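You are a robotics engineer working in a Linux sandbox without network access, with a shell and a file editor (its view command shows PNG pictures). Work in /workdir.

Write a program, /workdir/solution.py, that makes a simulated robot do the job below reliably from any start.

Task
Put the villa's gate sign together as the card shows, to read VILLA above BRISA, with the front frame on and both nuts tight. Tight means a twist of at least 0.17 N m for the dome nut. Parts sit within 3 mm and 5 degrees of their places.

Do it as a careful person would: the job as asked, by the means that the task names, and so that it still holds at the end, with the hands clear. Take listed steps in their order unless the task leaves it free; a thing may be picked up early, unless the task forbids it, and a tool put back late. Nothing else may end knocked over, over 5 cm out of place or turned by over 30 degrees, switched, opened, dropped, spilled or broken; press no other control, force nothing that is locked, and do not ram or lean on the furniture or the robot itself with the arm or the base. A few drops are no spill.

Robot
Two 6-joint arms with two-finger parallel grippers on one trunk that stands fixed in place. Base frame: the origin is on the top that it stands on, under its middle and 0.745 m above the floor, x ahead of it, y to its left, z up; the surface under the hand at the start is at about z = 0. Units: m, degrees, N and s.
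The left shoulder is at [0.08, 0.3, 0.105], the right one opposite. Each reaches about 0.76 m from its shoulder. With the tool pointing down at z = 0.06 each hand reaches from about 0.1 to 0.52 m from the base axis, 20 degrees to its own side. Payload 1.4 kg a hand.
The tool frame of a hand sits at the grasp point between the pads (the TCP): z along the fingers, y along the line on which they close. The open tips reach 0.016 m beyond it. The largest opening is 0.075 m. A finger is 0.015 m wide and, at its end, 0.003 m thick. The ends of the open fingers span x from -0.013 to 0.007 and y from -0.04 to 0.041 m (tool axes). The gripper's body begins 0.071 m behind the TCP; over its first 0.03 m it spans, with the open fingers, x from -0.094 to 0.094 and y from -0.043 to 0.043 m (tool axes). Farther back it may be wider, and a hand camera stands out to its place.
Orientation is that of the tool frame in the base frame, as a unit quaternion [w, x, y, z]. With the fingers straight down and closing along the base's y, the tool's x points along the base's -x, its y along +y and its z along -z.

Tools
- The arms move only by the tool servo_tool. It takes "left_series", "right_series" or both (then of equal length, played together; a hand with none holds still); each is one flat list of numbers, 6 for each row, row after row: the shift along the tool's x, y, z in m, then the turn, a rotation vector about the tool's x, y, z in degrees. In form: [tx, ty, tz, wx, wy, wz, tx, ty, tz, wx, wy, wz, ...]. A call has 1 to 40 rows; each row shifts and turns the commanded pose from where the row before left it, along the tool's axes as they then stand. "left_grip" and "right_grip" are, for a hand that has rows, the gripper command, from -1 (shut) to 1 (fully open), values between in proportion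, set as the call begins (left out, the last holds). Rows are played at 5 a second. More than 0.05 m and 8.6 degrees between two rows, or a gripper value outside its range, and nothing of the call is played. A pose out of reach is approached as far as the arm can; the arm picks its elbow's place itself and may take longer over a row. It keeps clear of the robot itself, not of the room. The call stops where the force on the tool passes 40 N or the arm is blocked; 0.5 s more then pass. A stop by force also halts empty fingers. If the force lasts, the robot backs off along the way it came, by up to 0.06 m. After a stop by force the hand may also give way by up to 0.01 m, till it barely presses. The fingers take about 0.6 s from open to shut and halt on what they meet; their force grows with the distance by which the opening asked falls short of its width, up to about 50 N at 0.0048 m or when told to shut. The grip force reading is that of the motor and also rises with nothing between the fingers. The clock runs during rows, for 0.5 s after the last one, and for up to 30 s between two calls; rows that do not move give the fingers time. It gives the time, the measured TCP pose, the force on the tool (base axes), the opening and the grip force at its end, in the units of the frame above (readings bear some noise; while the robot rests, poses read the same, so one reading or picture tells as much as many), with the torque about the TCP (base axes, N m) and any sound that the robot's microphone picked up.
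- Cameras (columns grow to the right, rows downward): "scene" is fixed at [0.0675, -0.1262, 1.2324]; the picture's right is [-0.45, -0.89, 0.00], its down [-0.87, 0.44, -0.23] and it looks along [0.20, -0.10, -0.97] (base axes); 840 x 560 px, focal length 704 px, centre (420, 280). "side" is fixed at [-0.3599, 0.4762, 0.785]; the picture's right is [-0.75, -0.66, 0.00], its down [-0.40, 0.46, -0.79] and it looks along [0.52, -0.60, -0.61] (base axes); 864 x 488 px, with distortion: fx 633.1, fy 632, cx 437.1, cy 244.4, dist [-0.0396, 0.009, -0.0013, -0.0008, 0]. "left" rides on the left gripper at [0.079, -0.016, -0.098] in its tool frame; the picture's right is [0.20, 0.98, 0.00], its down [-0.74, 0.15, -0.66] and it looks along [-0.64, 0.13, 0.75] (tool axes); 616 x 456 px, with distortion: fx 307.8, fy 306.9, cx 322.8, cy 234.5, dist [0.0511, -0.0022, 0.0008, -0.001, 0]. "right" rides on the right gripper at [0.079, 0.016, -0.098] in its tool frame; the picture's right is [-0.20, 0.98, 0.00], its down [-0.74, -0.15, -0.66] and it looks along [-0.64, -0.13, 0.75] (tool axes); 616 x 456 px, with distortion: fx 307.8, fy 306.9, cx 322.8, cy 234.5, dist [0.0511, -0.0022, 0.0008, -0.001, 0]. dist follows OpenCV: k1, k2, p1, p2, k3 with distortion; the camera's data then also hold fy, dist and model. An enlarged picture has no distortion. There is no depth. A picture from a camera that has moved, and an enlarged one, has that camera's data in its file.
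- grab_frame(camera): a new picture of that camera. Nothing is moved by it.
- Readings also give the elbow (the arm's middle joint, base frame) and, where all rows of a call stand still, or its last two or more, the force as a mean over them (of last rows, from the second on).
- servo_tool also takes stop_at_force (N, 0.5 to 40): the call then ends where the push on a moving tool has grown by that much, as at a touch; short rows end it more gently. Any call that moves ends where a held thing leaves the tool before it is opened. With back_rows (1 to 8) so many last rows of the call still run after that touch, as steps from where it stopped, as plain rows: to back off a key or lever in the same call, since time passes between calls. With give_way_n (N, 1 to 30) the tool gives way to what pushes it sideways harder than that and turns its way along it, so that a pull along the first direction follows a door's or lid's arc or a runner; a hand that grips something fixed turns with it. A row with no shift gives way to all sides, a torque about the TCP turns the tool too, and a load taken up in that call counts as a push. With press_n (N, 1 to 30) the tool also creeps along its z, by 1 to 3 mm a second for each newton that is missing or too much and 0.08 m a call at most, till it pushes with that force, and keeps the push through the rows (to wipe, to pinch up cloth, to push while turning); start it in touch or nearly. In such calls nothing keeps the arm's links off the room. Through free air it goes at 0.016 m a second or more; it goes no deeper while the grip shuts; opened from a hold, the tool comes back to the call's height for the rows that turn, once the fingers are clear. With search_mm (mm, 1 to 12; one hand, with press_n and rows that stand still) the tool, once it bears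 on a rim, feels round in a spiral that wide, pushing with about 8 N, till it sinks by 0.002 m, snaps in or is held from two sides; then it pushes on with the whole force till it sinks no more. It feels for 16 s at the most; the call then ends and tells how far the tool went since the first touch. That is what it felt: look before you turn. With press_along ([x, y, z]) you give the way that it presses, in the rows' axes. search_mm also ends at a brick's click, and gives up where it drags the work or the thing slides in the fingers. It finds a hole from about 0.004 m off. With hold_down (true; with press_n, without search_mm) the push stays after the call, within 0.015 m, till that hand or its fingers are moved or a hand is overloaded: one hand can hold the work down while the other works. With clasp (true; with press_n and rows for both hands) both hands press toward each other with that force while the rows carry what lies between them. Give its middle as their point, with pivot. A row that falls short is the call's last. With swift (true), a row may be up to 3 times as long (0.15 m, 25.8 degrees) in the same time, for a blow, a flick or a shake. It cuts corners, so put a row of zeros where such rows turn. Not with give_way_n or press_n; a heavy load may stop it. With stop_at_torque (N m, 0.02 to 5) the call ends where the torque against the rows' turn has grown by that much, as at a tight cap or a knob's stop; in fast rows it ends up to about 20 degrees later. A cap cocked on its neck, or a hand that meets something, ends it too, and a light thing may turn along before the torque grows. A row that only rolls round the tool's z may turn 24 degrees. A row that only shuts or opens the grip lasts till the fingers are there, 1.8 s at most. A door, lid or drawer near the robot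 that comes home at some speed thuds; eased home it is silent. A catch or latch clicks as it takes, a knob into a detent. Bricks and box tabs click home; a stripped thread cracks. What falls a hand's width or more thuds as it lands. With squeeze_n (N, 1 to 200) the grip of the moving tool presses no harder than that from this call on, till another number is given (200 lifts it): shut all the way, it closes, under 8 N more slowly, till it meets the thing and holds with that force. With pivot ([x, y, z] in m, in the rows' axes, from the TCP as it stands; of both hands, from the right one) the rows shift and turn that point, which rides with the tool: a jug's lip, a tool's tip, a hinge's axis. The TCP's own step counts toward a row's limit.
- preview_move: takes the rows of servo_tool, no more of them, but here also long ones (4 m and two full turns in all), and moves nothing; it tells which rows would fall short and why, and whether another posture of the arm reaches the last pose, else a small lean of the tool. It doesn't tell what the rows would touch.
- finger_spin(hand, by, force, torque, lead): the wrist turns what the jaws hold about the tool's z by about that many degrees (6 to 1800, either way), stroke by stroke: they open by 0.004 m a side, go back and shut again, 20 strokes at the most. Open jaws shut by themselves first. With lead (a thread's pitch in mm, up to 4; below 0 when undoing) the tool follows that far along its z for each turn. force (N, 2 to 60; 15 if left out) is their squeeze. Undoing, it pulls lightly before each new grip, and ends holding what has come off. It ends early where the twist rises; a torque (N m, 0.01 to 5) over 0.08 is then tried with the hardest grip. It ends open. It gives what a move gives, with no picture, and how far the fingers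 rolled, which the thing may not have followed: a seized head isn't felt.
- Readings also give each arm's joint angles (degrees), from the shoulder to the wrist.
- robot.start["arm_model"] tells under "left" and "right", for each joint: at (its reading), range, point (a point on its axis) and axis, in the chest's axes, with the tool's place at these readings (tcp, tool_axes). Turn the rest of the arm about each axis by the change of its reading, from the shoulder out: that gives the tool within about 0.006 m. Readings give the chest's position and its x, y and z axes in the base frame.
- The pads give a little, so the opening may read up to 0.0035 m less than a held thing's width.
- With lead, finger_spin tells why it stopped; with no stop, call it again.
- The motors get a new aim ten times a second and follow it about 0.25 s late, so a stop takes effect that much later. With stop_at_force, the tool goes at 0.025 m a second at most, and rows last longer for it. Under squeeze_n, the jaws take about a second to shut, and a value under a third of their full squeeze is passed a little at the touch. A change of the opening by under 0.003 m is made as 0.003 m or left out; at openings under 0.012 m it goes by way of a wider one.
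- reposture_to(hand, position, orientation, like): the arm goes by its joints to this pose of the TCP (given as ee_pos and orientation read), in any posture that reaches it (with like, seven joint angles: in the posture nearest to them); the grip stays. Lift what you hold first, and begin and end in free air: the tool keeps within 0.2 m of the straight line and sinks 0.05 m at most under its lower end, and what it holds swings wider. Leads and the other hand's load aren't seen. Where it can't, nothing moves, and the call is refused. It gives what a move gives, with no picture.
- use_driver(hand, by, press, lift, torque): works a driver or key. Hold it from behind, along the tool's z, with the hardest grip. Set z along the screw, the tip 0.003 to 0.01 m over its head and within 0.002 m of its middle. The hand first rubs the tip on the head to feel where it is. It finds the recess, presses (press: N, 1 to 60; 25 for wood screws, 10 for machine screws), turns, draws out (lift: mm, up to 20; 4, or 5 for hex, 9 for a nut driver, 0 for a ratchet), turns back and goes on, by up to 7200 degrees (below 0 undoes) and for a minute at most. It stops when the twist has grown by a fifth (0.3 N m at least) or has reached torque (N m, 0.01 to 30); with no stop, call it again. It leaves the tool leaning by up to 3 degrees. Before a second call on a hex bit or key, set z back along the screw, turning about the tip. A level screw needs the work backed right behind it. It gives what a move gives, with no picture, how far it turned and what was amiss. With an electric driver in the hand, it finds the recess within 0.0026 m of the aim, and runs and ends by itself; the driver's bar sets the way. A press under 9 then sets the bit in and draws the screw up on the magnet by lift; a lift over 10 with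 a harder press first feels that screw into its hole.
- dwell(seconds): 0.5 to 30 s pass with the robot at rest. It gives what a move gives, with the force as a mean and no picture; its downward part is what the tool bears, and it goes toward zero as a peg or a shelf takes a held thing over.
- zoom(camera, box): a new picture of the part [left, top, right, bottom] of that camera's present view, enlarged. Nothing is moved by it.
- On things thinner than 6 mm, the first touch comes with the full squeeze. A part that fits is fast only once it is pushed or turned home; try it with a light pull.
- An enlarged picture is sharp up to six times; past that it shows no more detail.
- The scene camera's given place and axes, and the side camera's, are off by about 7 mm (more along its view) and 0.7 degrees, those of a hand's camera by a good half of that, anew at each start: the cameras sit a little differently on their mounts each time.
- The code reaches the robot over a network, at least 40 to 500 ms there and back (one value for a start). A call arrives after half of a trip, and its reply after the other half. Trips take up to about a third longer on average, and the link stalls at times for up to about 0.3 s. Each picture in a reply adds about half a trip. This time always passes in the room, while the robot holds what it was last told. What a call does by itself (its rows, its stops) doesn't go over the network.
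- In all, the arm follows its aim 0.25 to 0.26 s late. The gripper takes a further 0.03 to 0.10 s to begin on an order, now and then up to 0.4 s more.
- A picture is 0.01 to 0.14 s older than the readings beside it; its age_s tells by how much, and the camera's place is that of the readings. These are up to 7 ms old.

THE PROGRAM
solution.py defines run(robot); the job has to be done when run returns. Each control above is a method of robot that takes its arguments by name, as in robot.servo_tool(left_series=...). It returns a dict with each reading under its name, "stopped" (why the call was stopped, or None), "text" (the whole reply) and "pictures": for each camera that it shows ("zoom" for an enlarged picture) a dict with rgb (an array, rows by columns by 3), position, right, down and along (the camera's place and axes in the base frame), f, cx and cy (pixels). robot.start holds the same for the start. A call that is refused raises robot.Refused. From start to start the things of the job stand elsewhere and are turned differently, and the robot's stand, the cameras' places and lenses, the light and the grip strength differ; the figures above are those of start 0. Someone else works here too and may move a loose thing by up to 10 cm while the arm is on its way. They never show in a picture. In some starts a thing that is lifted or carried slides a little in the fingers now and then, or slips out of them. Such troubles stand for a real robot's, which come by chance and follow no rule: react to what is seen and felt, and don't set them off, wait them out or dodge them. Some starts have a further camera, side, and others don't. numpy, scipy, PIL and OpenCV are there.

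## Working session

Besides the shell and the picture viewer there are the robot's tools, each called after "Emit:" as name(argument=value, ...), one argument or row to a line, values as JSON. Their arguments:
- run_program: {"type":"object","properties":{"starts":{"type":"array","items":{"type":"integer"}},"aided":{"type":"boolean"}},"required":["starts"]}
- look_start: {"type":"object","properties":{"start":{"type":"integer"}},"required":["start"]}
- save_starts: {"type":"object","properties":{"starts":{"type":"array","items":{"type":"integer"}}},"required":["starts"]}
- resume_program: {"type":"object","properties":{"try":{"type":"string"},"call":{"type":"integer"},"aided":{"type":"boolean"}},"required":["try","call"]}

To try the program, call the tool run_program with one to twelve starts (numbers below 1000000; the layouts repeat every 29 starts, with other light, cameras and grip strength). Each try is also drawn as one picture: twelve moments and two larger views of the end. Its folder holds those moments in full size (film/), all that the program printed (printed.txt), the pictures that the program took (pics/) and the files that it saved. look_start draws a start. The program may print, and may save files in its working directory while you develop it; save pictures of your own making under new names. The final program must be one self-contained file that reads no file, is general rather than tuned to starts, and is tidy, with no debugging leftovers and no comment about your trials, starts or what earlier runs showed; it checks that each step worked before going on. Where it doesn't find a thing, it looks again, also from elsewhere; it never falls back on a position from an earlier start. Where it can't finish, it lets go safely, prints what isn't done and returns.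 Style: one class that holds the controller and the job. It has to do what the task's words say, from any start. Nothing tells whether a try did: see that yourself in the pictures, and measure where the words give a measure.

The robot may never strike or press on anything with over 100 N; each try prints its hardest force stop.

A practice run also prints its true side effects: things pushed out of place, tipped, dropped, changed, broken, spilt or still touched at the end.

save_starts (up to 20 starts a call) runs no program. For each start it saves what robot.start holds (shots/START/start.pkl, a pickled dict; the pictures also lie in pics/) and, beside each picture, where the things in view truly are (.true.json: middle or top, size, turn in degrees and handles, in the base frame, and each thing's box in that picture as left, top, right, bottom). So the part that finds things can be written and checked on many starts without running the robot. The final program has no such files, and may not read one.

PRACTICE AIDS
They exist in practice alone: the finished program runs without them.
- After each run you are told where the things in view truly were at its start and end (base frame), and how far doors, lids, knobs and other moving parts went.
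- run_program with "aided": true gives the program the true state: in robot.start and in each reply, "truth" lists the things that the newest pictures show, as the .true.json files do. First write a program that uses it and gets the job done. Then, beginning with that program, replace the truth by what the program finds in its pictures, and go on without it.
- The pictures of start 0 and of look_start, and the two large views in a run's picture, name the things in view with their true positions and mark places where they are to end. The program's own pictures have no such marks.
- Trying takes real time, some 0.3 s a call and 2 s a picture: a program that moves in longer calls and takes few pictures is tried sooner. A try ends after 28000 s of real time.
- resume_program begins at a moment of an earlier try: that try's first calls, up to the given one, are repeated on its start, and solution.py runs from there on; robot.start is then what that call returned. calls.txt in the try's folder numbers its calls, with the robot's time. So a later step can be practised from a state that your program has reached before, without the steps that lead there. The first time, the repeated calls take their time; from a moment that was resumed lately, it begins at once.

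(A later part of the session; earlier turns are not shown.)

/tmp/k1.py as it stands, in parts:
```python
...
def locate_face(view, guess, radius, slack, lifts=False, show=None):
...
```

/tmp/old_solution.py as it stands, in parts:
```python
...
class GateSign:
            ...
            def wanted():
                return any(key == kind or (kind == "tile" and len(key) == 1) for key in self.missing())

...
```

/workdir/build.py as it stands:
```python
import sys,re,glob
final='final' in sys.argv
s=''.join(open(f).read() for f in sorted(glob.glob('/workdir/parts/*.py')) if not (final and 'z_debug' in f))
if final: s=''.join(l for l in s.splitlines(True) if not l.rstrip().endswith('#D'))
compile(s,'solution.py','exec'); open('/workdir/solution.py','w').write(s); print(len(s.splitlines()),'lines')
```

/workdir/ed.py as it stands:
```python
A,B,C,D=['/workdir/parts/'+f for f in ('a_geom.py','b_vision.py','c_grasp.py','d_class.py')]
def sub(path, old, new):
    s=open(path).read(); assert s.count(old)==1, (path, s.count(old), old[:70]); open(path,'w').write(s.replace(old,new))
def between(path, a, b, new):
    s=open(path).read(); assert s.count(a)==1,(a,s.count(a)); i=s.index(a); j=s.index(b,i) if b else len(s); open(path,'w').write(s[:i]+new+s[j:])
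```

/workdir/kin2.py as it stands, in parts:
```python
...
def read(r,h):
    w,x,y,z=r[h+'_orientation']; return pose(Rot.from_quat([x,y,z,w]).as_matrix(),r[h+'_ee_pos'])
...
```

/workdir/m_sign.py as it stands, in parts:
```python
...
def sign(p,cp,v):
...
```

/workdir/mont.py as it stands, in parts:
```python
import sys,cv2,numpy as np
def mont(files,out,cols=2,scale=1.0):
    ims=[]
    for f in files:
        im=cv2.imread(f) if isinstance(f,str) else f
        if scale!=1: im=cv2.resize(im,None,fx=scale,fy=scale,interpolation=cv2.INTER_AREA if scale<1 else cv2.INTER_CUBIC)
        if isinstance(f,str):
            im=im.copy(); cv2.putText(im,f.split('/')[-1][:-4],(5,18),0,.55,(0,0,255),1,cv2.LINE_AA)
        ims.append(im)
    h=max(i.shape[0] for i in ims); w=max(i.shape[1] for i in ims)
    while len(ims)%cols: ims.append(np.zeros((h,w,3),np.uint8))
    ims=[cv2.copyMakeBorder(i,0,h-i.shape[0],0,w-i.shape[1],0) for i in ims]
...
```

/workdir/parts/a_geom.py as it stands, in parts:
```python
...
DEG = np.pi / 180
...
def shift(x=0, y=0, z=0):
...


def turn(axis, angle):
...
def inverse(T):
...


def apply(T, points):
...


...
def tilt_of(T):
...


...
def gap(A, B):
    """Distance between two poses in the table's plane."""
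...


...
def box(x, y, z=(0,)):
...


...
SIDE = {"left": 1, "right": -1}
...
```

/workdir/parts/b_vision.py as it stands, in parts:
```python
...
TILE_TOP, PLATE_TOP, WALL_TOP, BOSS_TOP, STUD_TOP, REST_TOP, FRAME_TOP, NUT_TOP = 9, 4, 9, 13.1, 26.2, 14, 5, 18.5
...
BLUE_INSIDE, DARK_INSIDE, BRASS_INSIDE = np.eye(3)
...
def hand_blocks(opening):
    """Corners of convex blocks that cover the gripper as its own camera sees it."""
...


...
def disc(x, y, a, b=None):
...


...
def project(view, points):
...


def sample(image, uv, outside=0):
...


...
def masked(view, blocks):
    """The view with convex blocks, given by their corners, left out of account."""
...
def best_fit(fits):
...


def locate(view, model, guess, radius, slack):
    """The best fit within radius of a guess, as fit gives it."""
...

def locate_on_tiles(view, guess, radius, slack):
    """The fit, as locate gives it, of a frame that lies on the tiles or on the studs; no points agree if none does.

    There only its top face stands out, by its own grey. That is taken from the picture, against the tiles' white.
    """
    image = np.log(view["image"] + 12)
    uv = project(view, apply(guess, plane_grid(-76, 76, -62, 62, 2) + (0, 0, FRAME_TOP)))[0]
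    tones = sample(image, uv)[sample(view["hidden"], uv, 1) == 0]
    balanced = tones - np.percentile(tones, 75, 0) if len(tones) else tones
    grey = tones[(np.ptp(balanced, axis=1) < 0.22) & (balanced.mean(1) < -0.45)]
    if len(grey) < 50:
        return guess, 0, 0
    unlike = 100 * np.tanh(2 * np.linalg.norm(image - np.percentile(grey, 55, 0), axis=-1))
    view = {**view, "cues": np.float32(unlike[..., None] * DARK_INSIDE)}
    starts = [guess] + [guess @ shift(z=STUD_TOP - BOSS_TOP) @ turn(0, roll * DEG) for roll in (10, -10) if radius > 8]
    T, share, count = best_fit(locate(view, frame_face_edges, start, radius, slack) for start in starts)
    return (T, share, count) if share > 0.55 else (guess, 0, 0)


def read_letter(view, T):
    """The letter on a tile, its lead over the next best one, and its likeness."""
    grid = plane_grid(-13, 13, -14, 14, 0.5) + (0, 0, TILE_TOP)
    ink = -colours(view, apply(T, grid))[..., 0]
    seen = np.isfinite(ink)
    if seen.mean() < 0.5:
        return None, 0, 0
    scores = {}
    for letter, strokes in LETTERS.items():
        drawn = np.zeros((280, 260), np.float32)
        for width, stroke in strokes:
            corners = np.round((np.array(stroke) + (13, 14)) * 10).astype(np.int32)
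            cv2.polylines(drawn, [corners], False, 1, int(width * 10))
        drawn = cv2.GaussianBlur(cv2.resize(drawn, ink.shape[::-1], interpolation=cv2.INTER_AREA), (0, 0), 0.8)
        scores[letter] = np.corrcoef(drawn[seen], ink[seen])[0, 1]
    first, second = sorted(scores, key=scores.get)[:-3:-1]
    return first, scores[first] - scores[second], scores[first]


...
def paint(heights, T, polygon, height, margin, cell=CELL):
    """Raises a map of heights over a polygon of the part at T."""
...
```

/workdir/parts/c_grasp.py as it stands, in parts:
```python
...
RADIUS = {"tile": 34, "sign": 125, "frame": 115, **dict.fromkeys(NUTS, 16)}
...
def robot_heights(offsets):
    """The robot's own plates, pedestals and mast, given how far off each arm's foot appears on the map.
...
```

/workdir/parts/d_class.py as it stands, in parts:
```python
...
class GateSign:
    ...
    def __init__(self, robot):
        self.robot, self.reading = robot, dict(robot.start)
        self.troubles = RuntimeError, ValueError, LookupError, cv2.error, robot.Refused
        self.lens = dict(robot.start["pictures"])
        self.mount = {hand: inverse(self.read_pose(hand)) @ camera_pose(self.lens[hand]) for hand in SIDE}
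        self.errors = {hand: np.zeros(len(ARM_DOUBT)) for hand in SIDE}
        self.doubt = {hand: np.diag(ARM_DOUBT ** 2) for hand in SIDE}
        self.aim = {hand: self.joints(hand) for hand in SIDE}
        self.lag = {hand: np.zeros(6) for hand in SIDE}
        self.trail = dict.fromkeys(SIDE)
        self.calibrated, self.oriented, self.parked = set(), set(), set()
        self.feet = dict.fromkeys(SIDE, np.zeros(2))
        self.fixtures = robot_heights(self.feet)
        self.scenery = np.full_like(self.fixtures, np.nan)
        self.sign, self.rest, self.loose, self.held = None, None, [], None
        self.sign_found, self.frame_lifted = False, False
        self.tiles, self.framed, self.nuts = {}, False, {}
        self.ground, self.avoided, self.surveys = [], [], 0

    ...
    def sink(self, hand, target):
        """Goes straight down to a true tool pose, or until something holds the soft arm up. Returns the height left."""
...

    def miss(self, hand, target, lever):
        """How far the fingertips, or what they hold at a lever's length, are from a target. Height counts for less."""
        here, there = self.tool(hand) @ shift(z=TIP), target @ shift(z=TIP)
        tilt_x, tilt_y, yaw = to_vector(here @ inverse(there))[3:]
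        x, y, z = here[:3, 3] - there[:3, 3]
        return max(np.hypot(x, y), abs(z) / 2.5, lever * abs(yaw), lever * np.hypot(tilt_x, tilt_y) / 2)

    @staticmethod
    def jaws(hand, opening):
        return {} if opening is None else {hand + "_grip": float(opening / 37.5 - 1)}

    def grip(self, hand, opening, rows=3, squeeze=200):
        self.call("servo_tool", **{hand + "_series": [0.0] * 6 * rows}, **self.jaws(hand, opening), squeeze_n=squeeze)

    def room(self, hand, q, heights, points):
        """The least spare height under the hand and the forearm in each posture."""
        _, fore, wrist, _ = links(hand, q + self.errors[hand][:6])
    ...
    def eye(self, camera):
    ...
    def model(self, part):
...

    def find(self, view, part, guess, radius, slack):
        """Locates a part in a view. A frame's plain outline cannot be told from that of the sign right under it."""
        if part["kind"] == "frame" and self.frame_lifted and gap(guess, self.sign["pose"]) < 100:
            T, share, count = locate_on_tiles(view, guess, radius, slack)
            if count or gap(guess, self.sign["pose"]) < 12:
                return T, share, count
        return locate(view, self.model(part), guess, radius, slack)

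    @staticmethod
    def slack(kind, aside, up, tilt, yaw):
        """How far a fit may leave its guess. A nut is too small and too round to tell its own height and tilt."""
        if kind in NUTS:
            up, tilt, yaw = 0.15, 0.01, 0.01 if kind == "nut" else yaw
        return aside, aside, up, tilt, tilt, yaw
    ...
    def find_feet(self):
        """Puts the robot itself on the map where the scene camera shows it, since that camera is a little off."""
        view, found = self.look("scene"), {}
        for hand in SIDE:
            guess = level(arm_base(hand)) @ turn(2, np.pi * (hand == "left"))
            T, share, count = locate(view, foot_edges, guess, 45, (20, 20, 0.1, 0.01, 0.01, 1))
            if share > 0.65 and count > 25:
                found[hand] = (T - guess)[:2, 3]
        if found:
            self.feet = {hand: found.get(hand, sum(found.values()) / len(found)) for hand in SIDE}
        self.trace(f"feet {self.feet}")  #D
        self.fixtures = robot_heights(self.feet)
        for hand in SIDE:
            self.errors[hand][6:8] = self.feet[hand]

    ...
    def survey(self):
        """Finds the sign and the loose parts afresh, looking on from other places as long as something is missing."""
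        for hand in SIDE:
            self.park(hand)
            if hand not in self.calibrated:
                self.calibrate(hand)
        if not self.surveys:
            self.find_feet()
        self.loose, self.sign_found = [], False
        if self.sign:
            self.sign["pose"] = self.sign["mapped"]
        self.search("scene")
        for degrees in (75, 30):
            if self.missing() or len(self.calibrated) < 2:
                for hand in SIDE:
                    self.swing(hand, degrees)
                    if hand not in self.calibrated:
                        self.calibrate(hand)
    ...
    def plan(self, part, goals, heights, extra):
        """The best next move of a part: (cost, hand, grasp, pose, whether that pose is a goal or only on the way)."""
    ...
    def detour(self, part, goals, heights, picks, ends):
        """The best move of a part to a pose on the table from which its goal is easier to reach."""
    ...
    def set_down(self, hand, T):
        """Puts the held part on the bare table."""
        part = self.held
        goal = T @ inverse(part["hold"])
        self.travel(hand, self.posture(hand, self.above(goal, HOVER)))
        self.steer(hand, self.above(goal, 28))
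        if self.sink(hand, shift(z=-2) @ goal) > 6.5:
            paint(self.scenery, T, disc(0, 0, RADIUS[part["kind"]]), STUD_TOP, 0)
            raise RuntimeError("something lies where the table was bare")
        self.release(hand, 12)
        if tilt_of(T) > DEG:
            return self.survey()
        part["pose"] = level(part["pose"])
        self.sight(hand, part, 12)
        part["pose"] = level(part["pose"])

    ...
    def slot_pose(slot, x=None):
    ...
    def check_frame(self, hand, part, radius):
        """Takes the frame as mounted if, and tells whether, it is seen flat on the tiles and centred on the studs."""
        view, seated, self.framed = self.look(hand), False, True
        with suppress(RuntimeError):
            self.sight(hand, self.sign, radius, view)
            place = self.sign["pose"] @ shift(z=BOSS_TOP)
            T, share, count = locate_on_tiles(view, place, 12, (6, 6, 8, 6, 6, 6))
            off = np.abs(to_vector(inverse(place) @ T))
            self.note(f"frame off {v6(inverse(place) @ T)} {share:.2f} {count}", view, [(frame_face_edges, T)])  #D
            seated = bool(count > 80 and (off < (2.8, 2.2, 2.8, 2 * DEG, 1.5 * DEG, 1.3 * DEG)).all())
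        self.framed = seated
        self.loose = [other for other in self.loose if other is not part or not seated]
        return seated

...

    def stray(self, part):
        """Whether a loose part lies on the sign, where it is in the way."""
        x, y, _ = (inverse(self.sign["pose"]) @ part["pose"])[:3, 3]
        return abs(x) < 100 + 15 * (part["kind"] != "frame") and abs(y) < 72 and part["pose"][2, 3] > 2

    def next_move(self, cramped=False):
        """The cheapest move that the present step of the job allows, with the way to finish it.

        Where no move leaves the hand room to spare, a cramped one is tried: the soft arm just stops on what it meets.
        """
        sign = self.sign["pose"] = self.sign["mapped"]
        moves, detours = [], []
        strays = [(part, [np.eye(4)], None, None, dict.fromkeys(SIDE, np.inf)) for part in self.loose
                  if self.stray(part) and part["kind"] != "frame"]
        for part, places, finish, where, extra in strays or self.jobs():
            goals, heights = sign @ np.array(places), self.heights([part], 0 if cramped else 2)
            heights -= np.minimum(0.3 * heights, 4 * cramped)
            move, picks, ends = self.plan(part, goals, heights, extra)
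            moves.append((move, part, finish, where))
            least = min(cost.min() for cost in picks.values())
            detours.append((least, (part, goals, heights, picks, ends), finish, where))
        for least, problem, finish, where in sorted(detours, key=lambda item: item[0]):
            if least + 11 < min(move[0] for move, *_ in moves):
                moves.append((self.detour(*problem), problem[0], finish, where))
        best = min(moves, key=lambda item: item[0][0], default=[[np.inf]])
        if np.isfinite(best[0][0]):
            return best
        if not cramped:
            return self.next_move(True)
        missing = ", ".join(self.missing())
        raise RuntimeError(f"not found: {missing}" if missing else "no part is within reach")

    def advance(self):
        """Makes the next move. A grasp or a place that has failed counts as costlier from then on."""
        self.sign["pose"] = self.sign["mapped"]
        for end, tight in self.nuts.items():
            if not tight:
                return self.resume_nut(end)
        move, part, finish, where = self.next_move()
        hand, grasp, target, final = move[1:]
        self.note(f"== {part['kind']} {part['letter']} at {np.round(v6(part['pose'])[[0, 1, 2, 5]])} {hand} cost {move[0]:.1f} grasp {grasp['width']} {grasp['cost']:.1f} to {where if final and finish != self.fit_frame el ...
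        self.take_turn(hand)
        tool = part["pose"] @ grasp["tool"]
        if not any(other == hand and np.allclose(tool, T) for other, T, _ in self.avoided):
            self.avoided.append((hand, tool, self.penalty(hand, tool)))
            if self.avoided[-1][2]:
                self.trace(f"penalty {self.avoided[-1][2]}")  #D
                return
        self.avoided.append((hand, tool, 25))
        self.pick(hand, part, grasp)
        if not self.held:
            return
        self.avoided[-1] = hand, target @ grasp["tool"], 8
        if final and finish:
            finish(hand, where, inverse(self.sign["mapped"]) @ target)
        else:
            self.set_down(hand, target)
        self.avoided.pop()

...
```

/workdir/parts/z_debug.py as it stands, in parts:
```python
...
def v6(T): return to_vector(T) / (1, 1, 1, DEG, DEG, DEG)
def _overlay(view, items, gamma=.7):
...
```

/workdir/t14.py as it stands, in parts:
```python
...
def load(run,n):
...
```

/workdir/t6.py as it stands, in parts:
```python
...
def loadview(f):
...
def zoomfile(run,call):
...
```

```bash
cd /workdir; cat > /tmp/k3.py <<'EOF'
import sys; sys.path.insert(0,'/tmp')
from k1 import *
from mont import mont
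out=[]
for run in ('052_start20112','046_start7074','046_start8075','052_start20143'):
    d='runs/'+run; L=open(d+'/trace.txt').read().splitlines(); on=False
    for l in L:
        if '== ' in l: on='== frame' in l; hand='left' if ' left ' in l else 'right'; st=int(l.split()[0]); k=0; T=None
        if on and ('sight frame' in l or 'hold frame' in l) and k<5: print(run,l[:110]); k+=1
        if on and 'sight frame' in l and k==1:
            g=load(run,st); v=loadview(zoomfile(run,int(l.split()[0])))
            tool=v['pose']@inverse(g.mount[hand]); v=masked(v,[apply(tool,b) for b in hand_blocks(30)])
            G=[p for p in g.loose if p['kind']=='frame'][0]['pose']; sh=[]
            a=locate(v,frame_edges,G,25,(25,25,20,5,5,5)); b=locate_face(v,G,25,(25,25,20,5,5,5),show=sh)
            out+=[cv2.imread(f"{d}/n{int(l.split('[')[1].split(']')[0]):04d}.jpg"),S._overlay(v,[(frame_edges,a[0])]),sh[0]]
mont([im[:380] for im in out],'view/a.png',3,.85)
EOF
export PYTHONPATH=.:$PYTHONPATH; python3 /tmp/k3.py
```

```text
052_start20112 438 772s [257] sight frame moved [ 0.01 -0.34  0.81  0.24  0.15 -0.31] 0.66 156
052_start20112 440 775s [258] sight frame moved [ 0.36 -0.06  0.19  0.08 -0.03 -0.01] 0.67 157
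052_start20112 442 778s [259] sight frame moved [-0.31 -0.32 -0.25 -0.1   0.04 -0.  ] 0.68 158
052_start20112 446 785s [261] hold frame changed [-0.05  0.12  0.58  0.06 -0.19  0.21] 0.89 185
052_start20112 449 793s [262] hold frame changed [ 0.06  0.06 -0.01 -0.07  0.02 -0.04] 0.85 178
046_start7074 373 634s [235] sight frame moved [-0.44  7.14  1.96  0.24  0.22  0.01] 0.64 147
046_start7074 375 636s [236] sight frame moved [ 0.25 -1.25 -0.72 -0.06 -0.06  0.01] 0.67 145
046_start7074 377 638s [237] sight frame moved [ 0.24  0.5  -0.12  0.07 -0.09 -0.04] 0.68 151
046_start7074 381 646s [239] hold frame changed [0.04 0.17 1.66 0.13 0.2  0.09] 0.93 183
046_start7074 384 654s [240] hold frame changed [ 0.04 -0.06  0.04  0.09 -0.01 -0.01] 0.83 164
046_start8075 433 670s [261] sight frame moved [ 0.06  1.62  1.4  -0.4  -0.24 -0.29] 0.65 146
046_start8075 435 672s [262] sight frame moved [ 0.64 -0.47  0.48  0.42 -0.03 -0.02] 0.69 152
046_start8075 437 674s [263] sight frame moved [-0.31 -0.11 -0.74 -0.02  0.27  0.02] 0.69 152
046_start8075 441 681s [265] hold frame changed [ 3.71 -0.05 -1.28  0.3  -0.05 -0.08] 0.86 163
046_start8075 444 687s [266] hold frame changed [-0.83  0.05  0.   -0.09  0.01  0.01] 0.68 129
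052_start20143 432 745s [245] sight frame moved [ 1.53  4.04 -0.77  0.12  0.39 -0.02] 0.80 178
052_start20143 434 748s [246] sight frame moved [-0.02 -0.42 -0.31 -0.17 -0.05 -0.01] 0.79 173
052_start20143 438 754s [248] hold frame changed [-0.13 -0.17  0.89  0.46  0.12  0.08] 0.89 174
052_start20143 441 760s [249] hold frame changed [-0.06 -0.04 -0.04  0.02  0.01 -0.05] 0.88 172
052_start20143 443 763s [251] hold frame changed [-0.04  0.05 -0.03 -0.09  0.03  0.  ] 0.85 166
```

View /workdir/view/a.png

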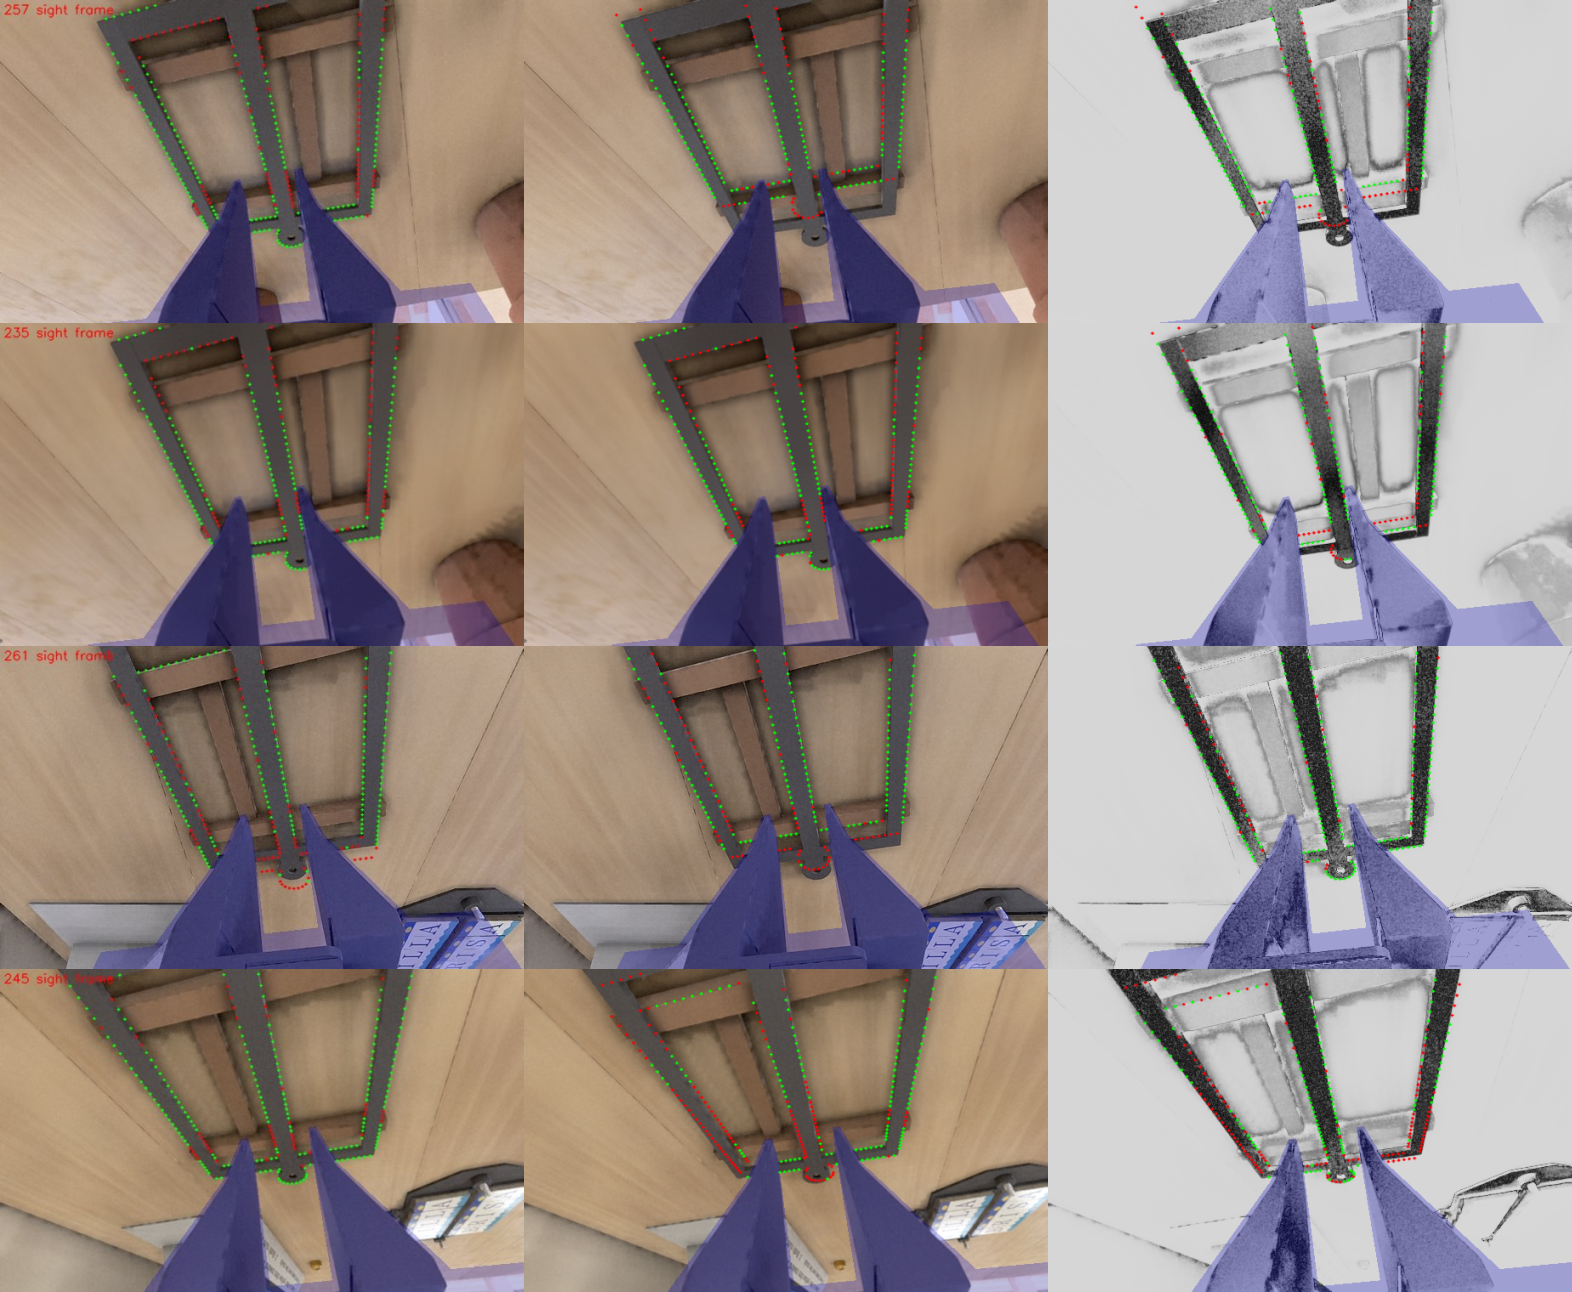

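```bash
cd /workdir; cat > /tmp/e.py <<'EOF'
from ed import *
between(B,'def locate_on_tiles(','def read_letter(','''def locate_face(view, guess, radius, slack):
    """The fit, as locate gives it, of the frame's top face; no points agree where the fit is poor.

    Against shadows and other iron that face stands out only by its own grey, which is sought along its long bars.
    """
    image, greys = np.log(view["image"] + 12), []
    bars = box(np.linspace(-70, 70, 29), (-65.3, 0, 65.3), (FRAME_TOP,))
    uv = project(view, apply(guess @ shift(y=np.arange(-12, 13, 2)), bars))[0]
    for tones, seen in zip(sample(image, uv), sample(view["hidden"], uv, 1) == 0):
        if seen.sum() > 15:
            grey = np.median(tones[seen], 0)
            greys.append((np.minimum(np.linalg.norm(tones[seen] - grey, axis=1), 0.6).mean() + grey.max() / 4, *grey))
    if not greys:
        return guess, 0, 0
    unlike = 100 * np.tanh(2 * np.linalg.norm(image - min(greys)[1:], axis=-1))
    view = {**view, "cues": np.float32(unlike[..., None] * DARK_INSIDE)}
    T, share, count = locate(view, frame_face_edges, guess, radius, slack)
    return (T, share, count) if share > 0.55 else (guess, 0, 0)


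''')
between(D,'    def find(self, view','    @staticmethod\n    def slack','''    def find(self, view, part, guess, radius, slack):
        """Locates a part in a view.

        On the sign, the frame may lie askew on the studs, and its plain outline cannot be told from the sign's.
        """
        if part["kind"] != "frame":
            return locate(view, self.model(part), guess, radius, slack)
        distance = gap(guess, self.sign["pose"])
        askew = [guess @ shift(z=STUD_TOP - BOSS_TOP) @ turn(0, roll * DEG) for roll in (10, -10)]
        fits = [locate_face(view, T, radius, slack) for T in [guess] + askew * bool(distance < 100 and radius > 8)]
        return best_fit(fits if distance < 12 else fits + [locate(view, frame_edges, guess, radius, slack)])

''')
sub(D,'T, share, count = locate_on_tiles(view, place, 12, (6, 6, 8, 6, 6, 6))','T, share, count = self.find(view, part, place, 12, (6, 6, 8, 6, 6, 6))')
sub(D,'''        if tilt_of(T) > DEG:
            return self.survey()''','''        if tilt_of(T) > DEG or part["kind"] == "frame":
            return self.survey()''')
between(D,'    def stray(self, part):','    def advance(self):','''    def stray(self, part):
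        """Whether a loose tile or nut lies on the sign, where it is in the way."""
        x, y, _ = (inverse(self.sign["pose"]) @ part["pose"])[:3, 3]
        return part["kind"] != "frame" and abs(x) < 115 and abs(y) < 72 and part["pose"][2, 3] > 2

    @staticmethod
    def clearing(parts):
        """Jobs that only move parts to a free place on the table."""
        return [(part, [np.eye(4)], None, None, dict.fromkeys(SIDE, np.inf)) for part in parts]

    def best_move(self, jobs, cramped=False):
        """The cheapest move that serves one of the jobs, with the way to finish it, if there is any."""
        moves, detours = [], []
        for part, places, finish, where, extra in jobs:
            goals, heights = self.sign["pose"] @ np.array(places), self.heights([part], 0 if cramped else 2)
            heights -= np.minimum(0.3 * heights, 4 * cramped)
            move, picks, ends = self.plan(part, goals, heights, extra)
            moves.append((move, part, finish, where))
            least = min(cost.min() for cost in picks.values())
            detours.append((least, (part, goals, heights, picks, ends), finish, where))
        for least, problem, finish, where in sorted(detours, key=lambda item: item[0]):
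            if least + 11 < min(move[0] for move, *_ in moves):
                moves.append((self.detour(*problem), problem[0], finish, where))
        return min((item for item in moves if np.isfinite(item[0][0])), key=lambda item: item[0][0], default=None)

    def next_move(self):
        """The best move that the present step of the job allows.

        Where none leaves the hand room to spare, a cramped one is tried: the soft arm just stops on what it meets.
        Failing that, a neighbour of a wanted part is moved out of the way.
        """
        jobs = self.clearing(filter(self.stray, self.loose)) or self.jobs()
        neighbours = [part for part in self.loose for wanted, *_ in jobs
                      if 0 < gap(part["pose"], wanted["pose"]) < RADIUS[part["kind"]] + RADIUS[wanted["kind"]] + 15]
        move = self.best_move(jobs) or self.best_move(jobs, True) or self.best_move(self.clearing(neighbours), True)
        if not move:
            missing = ", ".join(self.missing())
            raise RuntimeError(f"not found: {missing}" if missing else "no part is within reach")
        return move

''')
EOF
export PYTHONPATH=.:$PYTHONPATH; python3 /tmp/e.py; python3 build.py; cat > /tmp/q2.py <<'EOF'
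from t14 import *
import time
g=load('052_start20236',350); g.sign['pose']=g.sign['mapped']
g.loose=[p for p in g.loose if p['letter']!='A']; g.tiles[0,4]=g.slot_pose((0,4))
t=time.time(); m,part,f,w=g.next_move(); print(time.time()-t,m[0],m[1],v6(m[3]),part['kind'])
EOF
python3 /tmp/q2.py
```

```text
1920 lines
0.10189032554626465 64.17529319654054 right [195. -95.   0.   0.   0. 150.] frame
```

```bash
cd /workdir; python3 build.py; echo "/workdir/runs/052_start20236 350" > resume.txt; sed -n 345,356p runs/052_start20236/calls.txt | cut -c1-100; awk '$1>=346 && $1<=352' runs/052_start20236/trace.txt | cut -c1-120
```

```text
1920 lines
345 580.5 s servo_tool
346 582.4 s servo_tool
347 585.5 s servo_tool
348 586.8 s servo_tool
349 589.5 s servo_tool
350 589.6 s zoom
351 590.3 s preview_move
352 595.2 s servo_tool
353 600.1 s servo_tool
354 600.3 s preview_move
355 600.6 s preview_move
356 605.4 s servo_tool
346 582s lag [-0.21  0.07  0.38 -0.44 -0.12 -0.34] was [-0.25  0.25  0.25 -0.25 -0.25 -0.25]
347 586s sunk to [-0.78 -0.96 -3.01  0.32  0.14  0.18]
350 590s [192] sight tile moved [ 0.39  0.35  0.57  0.22  0.14 -0.05] 0.98 96
350 590s == tile A at [226.  -6.   0. -30.] left cost 31.3 grasp 58 0.0 to (0, 4)
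350 590s routes right [-142.   15.   72.   82.   90.    0.] worst 0
```

Emit:
resume_program(
  try="052_start20236",
  call=350,
)

```text
start 20236: the program ran to its end; ended at 918 s after 206 calls; force stops 0; side effects: none; picture: runs/053_start20236/film.png
truly, at the start (base frame, m): letter tile middle [0.505, 0.092, 0.005], turned 46.0 degrees; letter tile middle [0.418, 0.481, 0.005], turned 174.0 degrees; letter tile middle [0.495, -0.021, 0.005], turned -94.0 degrees; letter tile middle [0.469, 0.168, 0.005], turned -56.0 degrees; letter tile middle [0.106, -0.146, 0.005], turned 56.0 degrees; letter tile middle [0.288, 0.408, 0.005], turned -96.0 degrees; letter tile middle [0.185, -0.162, 0.005], turned 152.0 degrees; letter tile middle [0.183, 0.001, 0.005], turned 17.0 degrees; letter tile middle [0.179, 0.195, 0.005], turned 176.0 degrees; letter tile middle [0.147, 0.46, 0.005], turned -142.0 degrees; front frame middle [0.525, -0.123, 0.017], turned -80.0 degrees; dome nut middle [0.416, 0.337, 0.009], turned 161.0 degrees; dome nut middle [0.511, 0.31, 0.009], turned -132.0 degrees; clay flower pot middle [0.405, -0.37, 0.038], turned -90.0 degrees; sign back middle [0.334, 0.15, 0.013], turned -90.0 degrees; frame rest middle [0.525, -0.123, 0.007], turned -80.0 degrees
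truly, at the end (base frame, m): letter tile middle [0.354, 0.211, 0.009], turned -90.0 degrees; letter tile middle [0.287, 0.151, 0.009], turned -90.0 degrees; letter tile middle [0.354, 0.121, 0.009], turned -90.0 degrees; letter tile middle [0.354, 0.151, 0.009], turned -90.0 degrees; letter tile middle [0.354, 0.09, 0.009], turned -90.0 degrees; letter tile middle [0.287, 0.211, 0.009], turned -90.0 degrees; letter tile middle [0.287, 0.181, 0.009], turned -90.0 degrees; letter tile middle [0.354, 0.181, 0.009], turned -90.0 degrees; letter tile middle [0.287, 0.121, 0.009], turned -90.0 degrees; letter tile middle [0.287, 0.089, 0.009], turned -90.0 degrees; front frame middle [0.205, -0.097, 0.003], turned 150.0 degrees; dome nut middle [0.416, 0.337, 0.009], turned 161.0 degrees; dome nut middle [0.511, 0.31, 0.009], turned -132.0 degrees
Setback: something lies where the table was bare
Setback: the tile does not go down into its row
Setback: no part is within reach
Setback: no part is within reach
Setback: no part is within reach
Setback: no part is within reach
Setback: no part is within reach
Setback: no part is within reach
Setback: no part is within reach
Setback: no part is within reach
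Setback: no part is within reach
Setback: no part is within reach
Not done: the frame, 2 nuts
```

```bash
cd /workdir; grep -v "lag \|routes\|spots\|hover\|upright" runs/053_start20236/trace.txt | cut -c1-170 | sed -n 12,95p; ls runs/053_start20236/state*
```

```text
372 630s [204] hold tile changed [ 0.15  0.01 -0.01  0.04 -0.45 -0.02] 0.96 73
372 630s [205] sight sign moved [-0.2  -0.3  -0.09 -0.06 -0.06  0.09] 0.96 162
374 632s [206] hold tile changed [ 0.06 -0.01 -0.03 -0.   -0.22 -0.04] 0.89 68
374 632s [207] sight sign moved [-0.14 -0.03 -0.04 -0.02 -0.01  0.11] 0.93 157
376 635s [208] hold tile changed [-0.02  0.02 -0.03  0.03  0.14  0.04] 0.91 69
376 635s [209] sight sign moved [ 0.18  0.08  0.26  0.05  0.11 -0.15] 0.94 154
377 637s sunk to [ 0.63  0.38  0.92 -0.12  0.07 -0.1 ]
381 643s [210] sight sign moved [-0.43 -0.17  0.18 -0.01 -0.08  0.09] 0.97 160
381 643s [211] tile (0, 4) off [0.16 0.33 0.26 0.03 0.06 0.09] 0.89 64
381 643s tile (0, 0) off [-0.31 -0.05  0.    0.   -0.    0.04] 0.00 0
381 643s tile (0, 1) off [-0.87 -0.46  0.    0.    0.    0.05] 0.00 0
381 643s tile (0, 2) off [-0.71  0.35 -0.09 -0.38 -0.09  0.03] 0.92 46
381 643s == frame None at [ 506. -110.   14.  -80.] right cost 64.2 grasp 13.8 0.4 to [195. -95. 150.]
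389 664s [216] sight frame moved [ 8.71  8.08  0.79  0.15  0.77 -0.19] 0.78 164
391 666s [217] sight frame moved [-0.69 -0.72 -0.67 -0.15 -0.31  0.07] 0.81 164
393 669s [218] sight frame moved [ 0.45  0.31  0.62  0.34 -0.13 -0.04] 0.82 165
394 671s sunk to [ 0.8  -0.54  1.2   0.24 -0.1  -0.08]
395 673s gripped 13.5 force 54.6
397 676s [220] hold frame changed [ 0.4   0.12  1.39 -0.19  0.23 -0.07] 0.91 158
402 691s sunk to [ 0.54 -1.01 -6.99  0.25 -0.08 -0.  ]
402 691s SETBACK something lies where the table was bare
406 700s sunk to [-0.57 -0.7  -0.73  0.19 -0.17  0.02]
413 716s [222] seen sign None [307.77 148.42 -13.11   0.06   0.31 -90.33] share 0.91 393 letter 1.00 1.00
414 716s [223] seen frame None [191.39 -98.97 -14.55  -0.38   0.56 -29.98] share 0.94 294 letter 1.00 1.00
415 716s [224] seen tile L [482.11 -24.25 -16.55  -0.38   0.1  -94.4 ] share 0.97 95 letter 0.94 0.23
416 716s [225] seen nut None [402.05 334.09  -0.01   0.    -0.     0.  ] share 0.51 35 letter 1.00 1.00
417 716s [226] seen nut None [494.82 307.17  -0.01   0.    -0.    -0.  ] share 0.76 52 letter 1.00 1.00
417 716s [227] survey: missing {}
417 716s == tile L at [477. -19.   0. -94.] right cost 5.8 grasp 58 1.8 to (0, 3)
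422 732s [229] sight tile moved [-10.36   2.74   0.69  -0.23   0.15   0.08] 0.94 92
424 735s [230] sight tile moved [-0.68 -0.18 -0.06 -0.07  0.16  0.09] 0.93 91
426 738s [231] sight tile moved [ 0.5  -0.16  0.37  0.05  0.06  0.01] 0.94 92
427 740s sunk to [ 0.5   2.32  3.27 -0.45  0.73  0.14]
429 743s [232] sight tile moved [-0.41 -0.16 -0.74  0.08  0.05  0.02] 0.93 91
430 746s sunk to [-0.08  0.76  2.05 -0.5   0.18 -0.04]
431 747s gripped 56.7 force 54.8
433 750s [234] hold tile changed [-0.35  0.17  1.24  0.62  0.09  0.19] 0.92 70
433 750s slot (0, 3) low 29.29 high 31.06
436 754s [236] hold tile changed [-0.19 -0.13  0.19 -0.18  0.49  0.22] 0.86 65
436 754s [237] sight sign moved [-8.38 -1.77  2.07  0.03  0.27 -0.22] 0.89 255
438 757s [238] hold tile changed [ 0.08  0.02 -0.03 -0.05 -0.29 -0.02] 0.86 65
438 757s [239] sight sign moved [ 0.06 -0.23  0.82 -0.03  0.1   0.11] 0.88 256
440 759s [240] hold tile changed [-0.06  0.05 -0.1   0.21 -0.13 -0.18] 0.89 68
440 759s [241] sight sign moved [ 0.23 -0.5  -1.08 -0.01 -0.11 -0.01] 0.84 246
442 762s [242] hold tile changed [-0.06  0.04 -0.06  0.14 -0.02 -0.13] 0.88 67
442 762s [243] sight sign moved [ 0.06  0.12  0.2   0.16  0.08 -0.08] 0.85 253
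444 764s [244] hold tile changed [ 0.21 -0.06  0.15 -0.14 -0.1   0.1 ] 0.87 66
444 764s [245] sight sign moved [ 0.02 -0.09  0.23 -0.03  0.01 -0.02] 0.85 255
445 766s sunk to [-3.14 -0.33 -5.48  0.39 -0.46 -0.04]
447 768s [246] hold tile changed [-0.16  0.01 -0.06 -0.05  0.35 -0.01] 0.89 68
447 768s [247] sight sign moved [-0.08  0.1  -0.2  -0.1   0.    0.1 ] 0.85 251
449 770s [248] hold tile changed [-0.01  0.01  0.   -0.11  0.07  0.12] 0.86 65
449 770s [249] sight sign moved [ 0.22 -0.05 -0.19  0.05 -0.01  0.06] 0.84 249
451 773s [250] hold tile changed [ 0.08 -0.03  0.07  0.03 -0.02 -0.05] 0.89 68
451 773s [251] sight sign moved [-0.37 -0.03  0.21  0.14  0.06 -0.15] 0.85 254
452 774s sunk to [-2.14  0.43 -6.16  0.23 -0.07 -0.15]
454 776s [252] hold tile changed [-0.06  0.04 -0.1   0.11 -0.31 -0.1 ] 0.88 67
454 776s [253] sight sign moved [ 0.13  0.27  0.   -0.12 -0.08  0.  ] 0.88 260
456 779s [254] hold tile changed [-0.11  0.02 -0.07  0.08  0.04 -0.08] 0.88 67
456 779s [255] sight sign moved [-0.12 -0.33 -0.05  0.05 -0.04  0.06] 0.85 257
458 781s [256] hold tile changed [ 0.1  -0.    0.08 -0.   -0.02  0.04] 0.87 66
458 781s [257] sight sign moved [ 0.21  0.05  0.01  0.02  0.08 -0.1 ] 0.85 249
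459 784s sunk to [-3.09  0.97 -5.37 -0.05 -0.15 -0.33]
461 787s [258] hold tile changed [ 0.04 -0.05  0.04 -0.18  0.07  0.1 ] 0.89 68
461 787s [259] sight sign moved [ 0.04  0.11  0.43 -0.03  0.05  0.04] 0.86 259
462 788s sunk to [-3.64  0.73 -5.18  0.02 -0.33  0.03]
464 790s [260] hold tile changed [-0.1   0.05 -0.02  0.18  0.14 -0.14] 0.86 65
464 790s [261] sight sign moved [-0.05  0.04 -0.4   0.05 -0.08 -0.01] 0.85 253
465 792s sunk to [-3.36 -0.56 -5.64  0.19 -0.4   0.11]
465 792s SETBACK the tile does not go down into its row
470 805s sunk to [-1.27 -0.6  -0.42  0.25 -0.11 -0.3 ]
473 809s [263] sight tile moved [-0.39  1.07 -0.93  0.06  0.12 -0.13] 0.95 93
477 817s [264] seen sign None [307.78 148.42 -13.31  -0.04   0.24 -90.34] share 0.89 387 letter 1.00 1.00
478 817s [265] seen frame None [191.38 -98.91 -14.41  -0.35   0.53 -29.98] share 0.93 289 letter 1.00 1.00
479 817s [266] seen tile L [ 379.51 -161.27  -13.23   -0.24    0.64 -149.93] share 0.95 93 letter 0.95 0.23
480 817s [267] seen nut None [402.08 334.9   -0.01   0.    -0.     0.  ] share 0.53 36 letter 1.00 1.00
481 817s [268] seen nut None [494.78 307.14  -0.01   0.    -0.    -0.  ] share 0.69 47 letter 1.00 1.00
481 817s [269] survey: missing {}
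481 817s == tile L at [ 377. -156.    0. -150.] right cost 8.9 grasp 58 4.0 to (0, 3)
485 832s [271] sight tile moved [-0.21  0.45 -1.38  0.04  0.12 -0.01] 0.91 89
487 835s [272] sight tile moved [ 0.56 -0.39  0.07  0.05  0.01  0.05] 0.90 88
488 837s sunk to [-0.44  0.4   0.52 -0.11  0.04 -0.11]
489 839s gripped 56.7 force 54.6
491 842s [274] hold tile changed [ 0.1   0.14  0.87 -0.01  0.37  0.14] 0.95 70
runs/053_start20236/state0351.pkl
runs/053_start20236/state0381.pkl
runs/053_start20236/state0417.pkl
runs/053_start20236/state0481.pkl
runs/053_start20236/state0511.pkl
runs/053_start20236/state0516.pkl
runs/053_start20236/state0521.pkl
runs/053_start20236/state0526.pkl
runs/053_start20236/state0531.pkl
runs/053_start20236/state0536.pkl
runs/053_start20236/state0541.pkl
runs/053_start20236/state0546.pkl
runs/053_start20236/state0551.pkl
runs/053_start20236/state0556.pkl
```

View /workdir/runs/053_start20236/film.png

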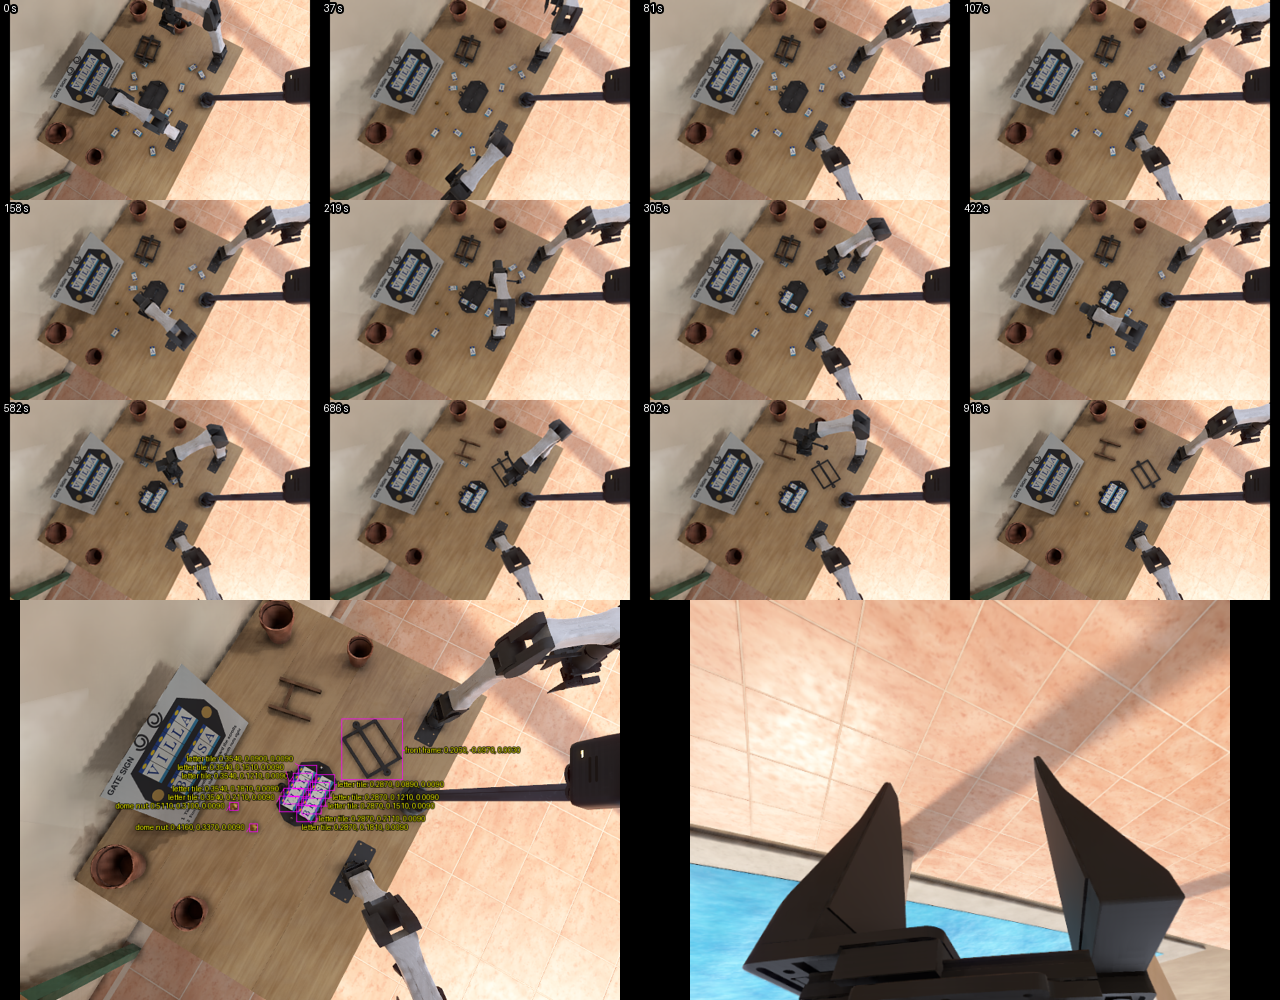

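```bash
cd /workdir; cat > /tmp/e.py <<'EOF'
from ed import *
sub(D,'''        if self.sink(hand, shift(z=-2) @ goal) > 6.5:
            paint(self.scenery, T, disc(0, 0, RADIUS[part["kind"]]), STUD_TOP, 0)
''','''        if self.sink(hand, shift(z=-2) @ goal) > 6.5 and part["kind"] != "frame":
            paint(self.fixtures, T, disc(0, 0, RADIUS[part["kind"]]), TILE_TOP, 0)
''')
sub(D,'''        self.fixtures = robot_heights(self.feet)
        for hand in SIDE:
            self.errors[hand][6:8] = self.feet[hand]''','''        for hand in SIDE:
            self.errors[hand][6:8] = self.feet[hand]''')
sub(D,'''        self.loose, self.sign_found = [], False
        if self.sign:''','''        self.fixtures, self.loose, self.sign_found = robot_heights(self.feet), [], False
        if self.sign:''')
EOF
export PYTHONPATH=.:$PYTHONPATH; python3 /tmp/e.py; python3 build.py; grep -c "something lies" runs/*/printed.txt | grep -v ":0"
```

```text
1919 lines
runs/044_start26/printed.txt:3
runs/053_start20236/printed.txt:1
```

Emit:
resume_program(
  try="052_start20236",
  call=350,
)

```text
start 20236: the program ran to its end; ended at 1484 s after 426 calls; force stops 0; side effects: none; picture: runs/054_start20236/film.png
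truly, at the start (base frame, m): letter tile middle [0.505, 0.092, 0.005], turned 46.0 degrees; letter tile middle [0.418, 0.481, 0.005], turned 174.0 degrees; letter tile middle [0.495, -0.021, 0.005], turned -94.0 degrees; letter tile middle [0.469, 0.168, 0.005], turned -56.0 degrees; letter tile middle [0.106, -0.146, 0.005], turned 56.0 degrees; letter tile middle [0.288, 0.408, 0.005], turned -96.0 degrees; letter tile middle [0.185, -0.162, 0.005], turned 152.0 degrees; letter tile middle [0.183, 0.001, 0.005], turned 17.0 degrees; letter tile middle [0.179, 0.195, 0.005], turned 176.0 degrees; letter tile middle [0.147, 0.46, 0.005], turned -142.0 degrees; front frame middle [0.525, -0.123, 0.017], turned -80.0 degrees; dome nut middle [0.416, 0.337, 0.009], turned 161.0 degrees; dome nut middle [0.511, 0.31, 0.009], turned -132.0 degrees; clay flower pot middle [0.405, -0.37, 0.038], turned -90.0 degrees; sign back middle [0.334, 0.15, 0.013], turned -90.0 degrees; frame rest middle [0.525, -0.123, 0.007], turned -80.0 degrees
truly, at the end (base frame, m): letter tile middle [0.353, 0.211, 0.008], turned -91.0 degrees; letter tile middle [0.286, 0.152, 0.008], turned -91.0 degrees; letter tile middle [0.352, 0.12, 0.008], turned -91.0 degrees; letter tile middle [0.353, 0.151, 0.008], turned -91.0 degrees; letter tile middle [0.352, 0.089, 0.008], turned -90.0 degrees; letter tile middle [0.286, 0.212, 0.008], turned -91.0 degrees; letter tile middle [0.286, 0.182, 0.008], turned -91.0 degrees; letter tile middle [0.353, 0.181, 0.008], turned -91.0 degrees; letter tile middle [0.286, 0.122, 0.008], turned -91.0 degrees; letter tile middle [0.285, 0.09, 0.008], turned -91.0 degrees; front frame middle [0.319, 0.151, 0.015], turned 89.0 degrees; dome nut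 middle [0.321, 0.25, 0.027], turned 138.0 degrees; dome nut middle [0.318, 0.05, 0.027], turned 8.0 degrees
The sign is together and both nuts are tight.
```

```bash
cd /workdir; rm -f resume.txt; grep "==\|SETBACK\|frame off" runs/054_start20236/trace.txt | cut -c1-140; python3 - <<'EOF'
import glob,re,collections
C=collections.Counter(); runs=0; withslip=0
for d in sorted(glob.glob('runs/0[2-5]*')):
    try: L=open(d+'/trace.txt').read().splitlines()
    except: continue
    if not L or int(L[0].split()[0])>20: continue
    runs+=1; kind=None; any_=0; prev=''
    for l in L:
        if '== ' in l: kind=l.split('== ')[1].split()[0]; C['moves',kind]+=1; g=None
        if 'gripped' in l: g=int(l.split()[0])
        if 'SETBACK' in l:
            m=l.split('SETBACK ')[1]
            if 'left the tool' in m or 'slipped' in m: m='DROP %d'%min(int(l.split()[0])-(g or 0),6); any_=1
            C[kind,m[:48]]+=1
    withslip+=any_
print(runs,withslip)
for k,v in sorted(C.items(),key=str): print(k,v)
EOF
```

```text
351 591s == tile A at [226.  -6.   0. -30.] left cost 31.3 grasp 58 0.0 to (0, 4)
379 641s == frame None at [ 506. -110.   14.  -80.] right cost 64.2 grasp 13.8 0.4 to [195. -95. 150.]
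411 705s == tile L at [477. -19.   0. -94.] right cost 5.8 grasp 58 1.8 to (0, 3)
443 763s == frame None at [196. -95.   0. -30.] left cost 1.7 grasp 13.8 0.0 to [306. 150. -90.]
475 820s [269] frame off [ 0.08 -0.21  0.21  0.51  0.3   0.01] 0.92 185
475 820s == nut None at [402. 335.   0.  -0.] left cost 0.2 grasp 25.5 0.0 to -1
603 1117s == nut None at [495. 307.   0.  -0.] left cost 0.9 grasp 25.5 0.0 to 1
67 15
('frame', "a pose is out of the right arm's reach") 1
('frame', 'DROP 1') 1
('frame', 'DROP 4') 5
('frame', 'no part is within reach') 1
('frame', 'not found: frame') 6
('frame', 'the fingers do not get down to the frame') 1
('frame', 'the frame does not go over the studs') 1
('frame', 'the frame does not lie flat on the sign') 4
('frame', 'the frame is not where it was') 9
('moves', 'frame') 100
('moves', 'nut') 175
('moves', 'tile') 1044
('moves', 'toppled') 15
('nut', 'DROP 1') 4
('nut', 'DROP 4') 4
('nut', 'DROP 6') 2
('nut', 'not found: nut') 3
('nut', 'the nut does not go onto its stud') 2
('nut', 'the nut is not on its stud') 1
('nut', 'the nut is not where it was') 7
('tile', "a pose is out of the left arm's reach") 1
('tile', "a pose is out of the right arm's reach") 1
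('tile', 'DROP 1') 5
('tile', 'DROP 4') 2
('tile', 'a tile does not lie flat in its place') 2
('tile', 'no part is within reach') 12
('tile', 'not found: I') 7
('tile', 'not found: L') 4
('tile', 'the fingers do not get down to the tile') 2
('tile', 'the hand does not settle over its goal') 5
('tile', 'the left arm was stopped: left hand out of reach') 1
('tile', 'the right arm was stopped: right hand out of rea') 13
('tile', 'the sign is not where it was') 3
('tile', 'the tile does not go down into its row') 3
('tile', 'the tile has slid in the fingers') 7
('tile', 'the tile is not where it was') 41
('toppled', 'DROP 1') 1
('toppled', 'DROP 4') 1
('toppled', 'the toppled nut is not where it was') 7
(None, 'the left arm was stopped: left hand out of reach') 1
```

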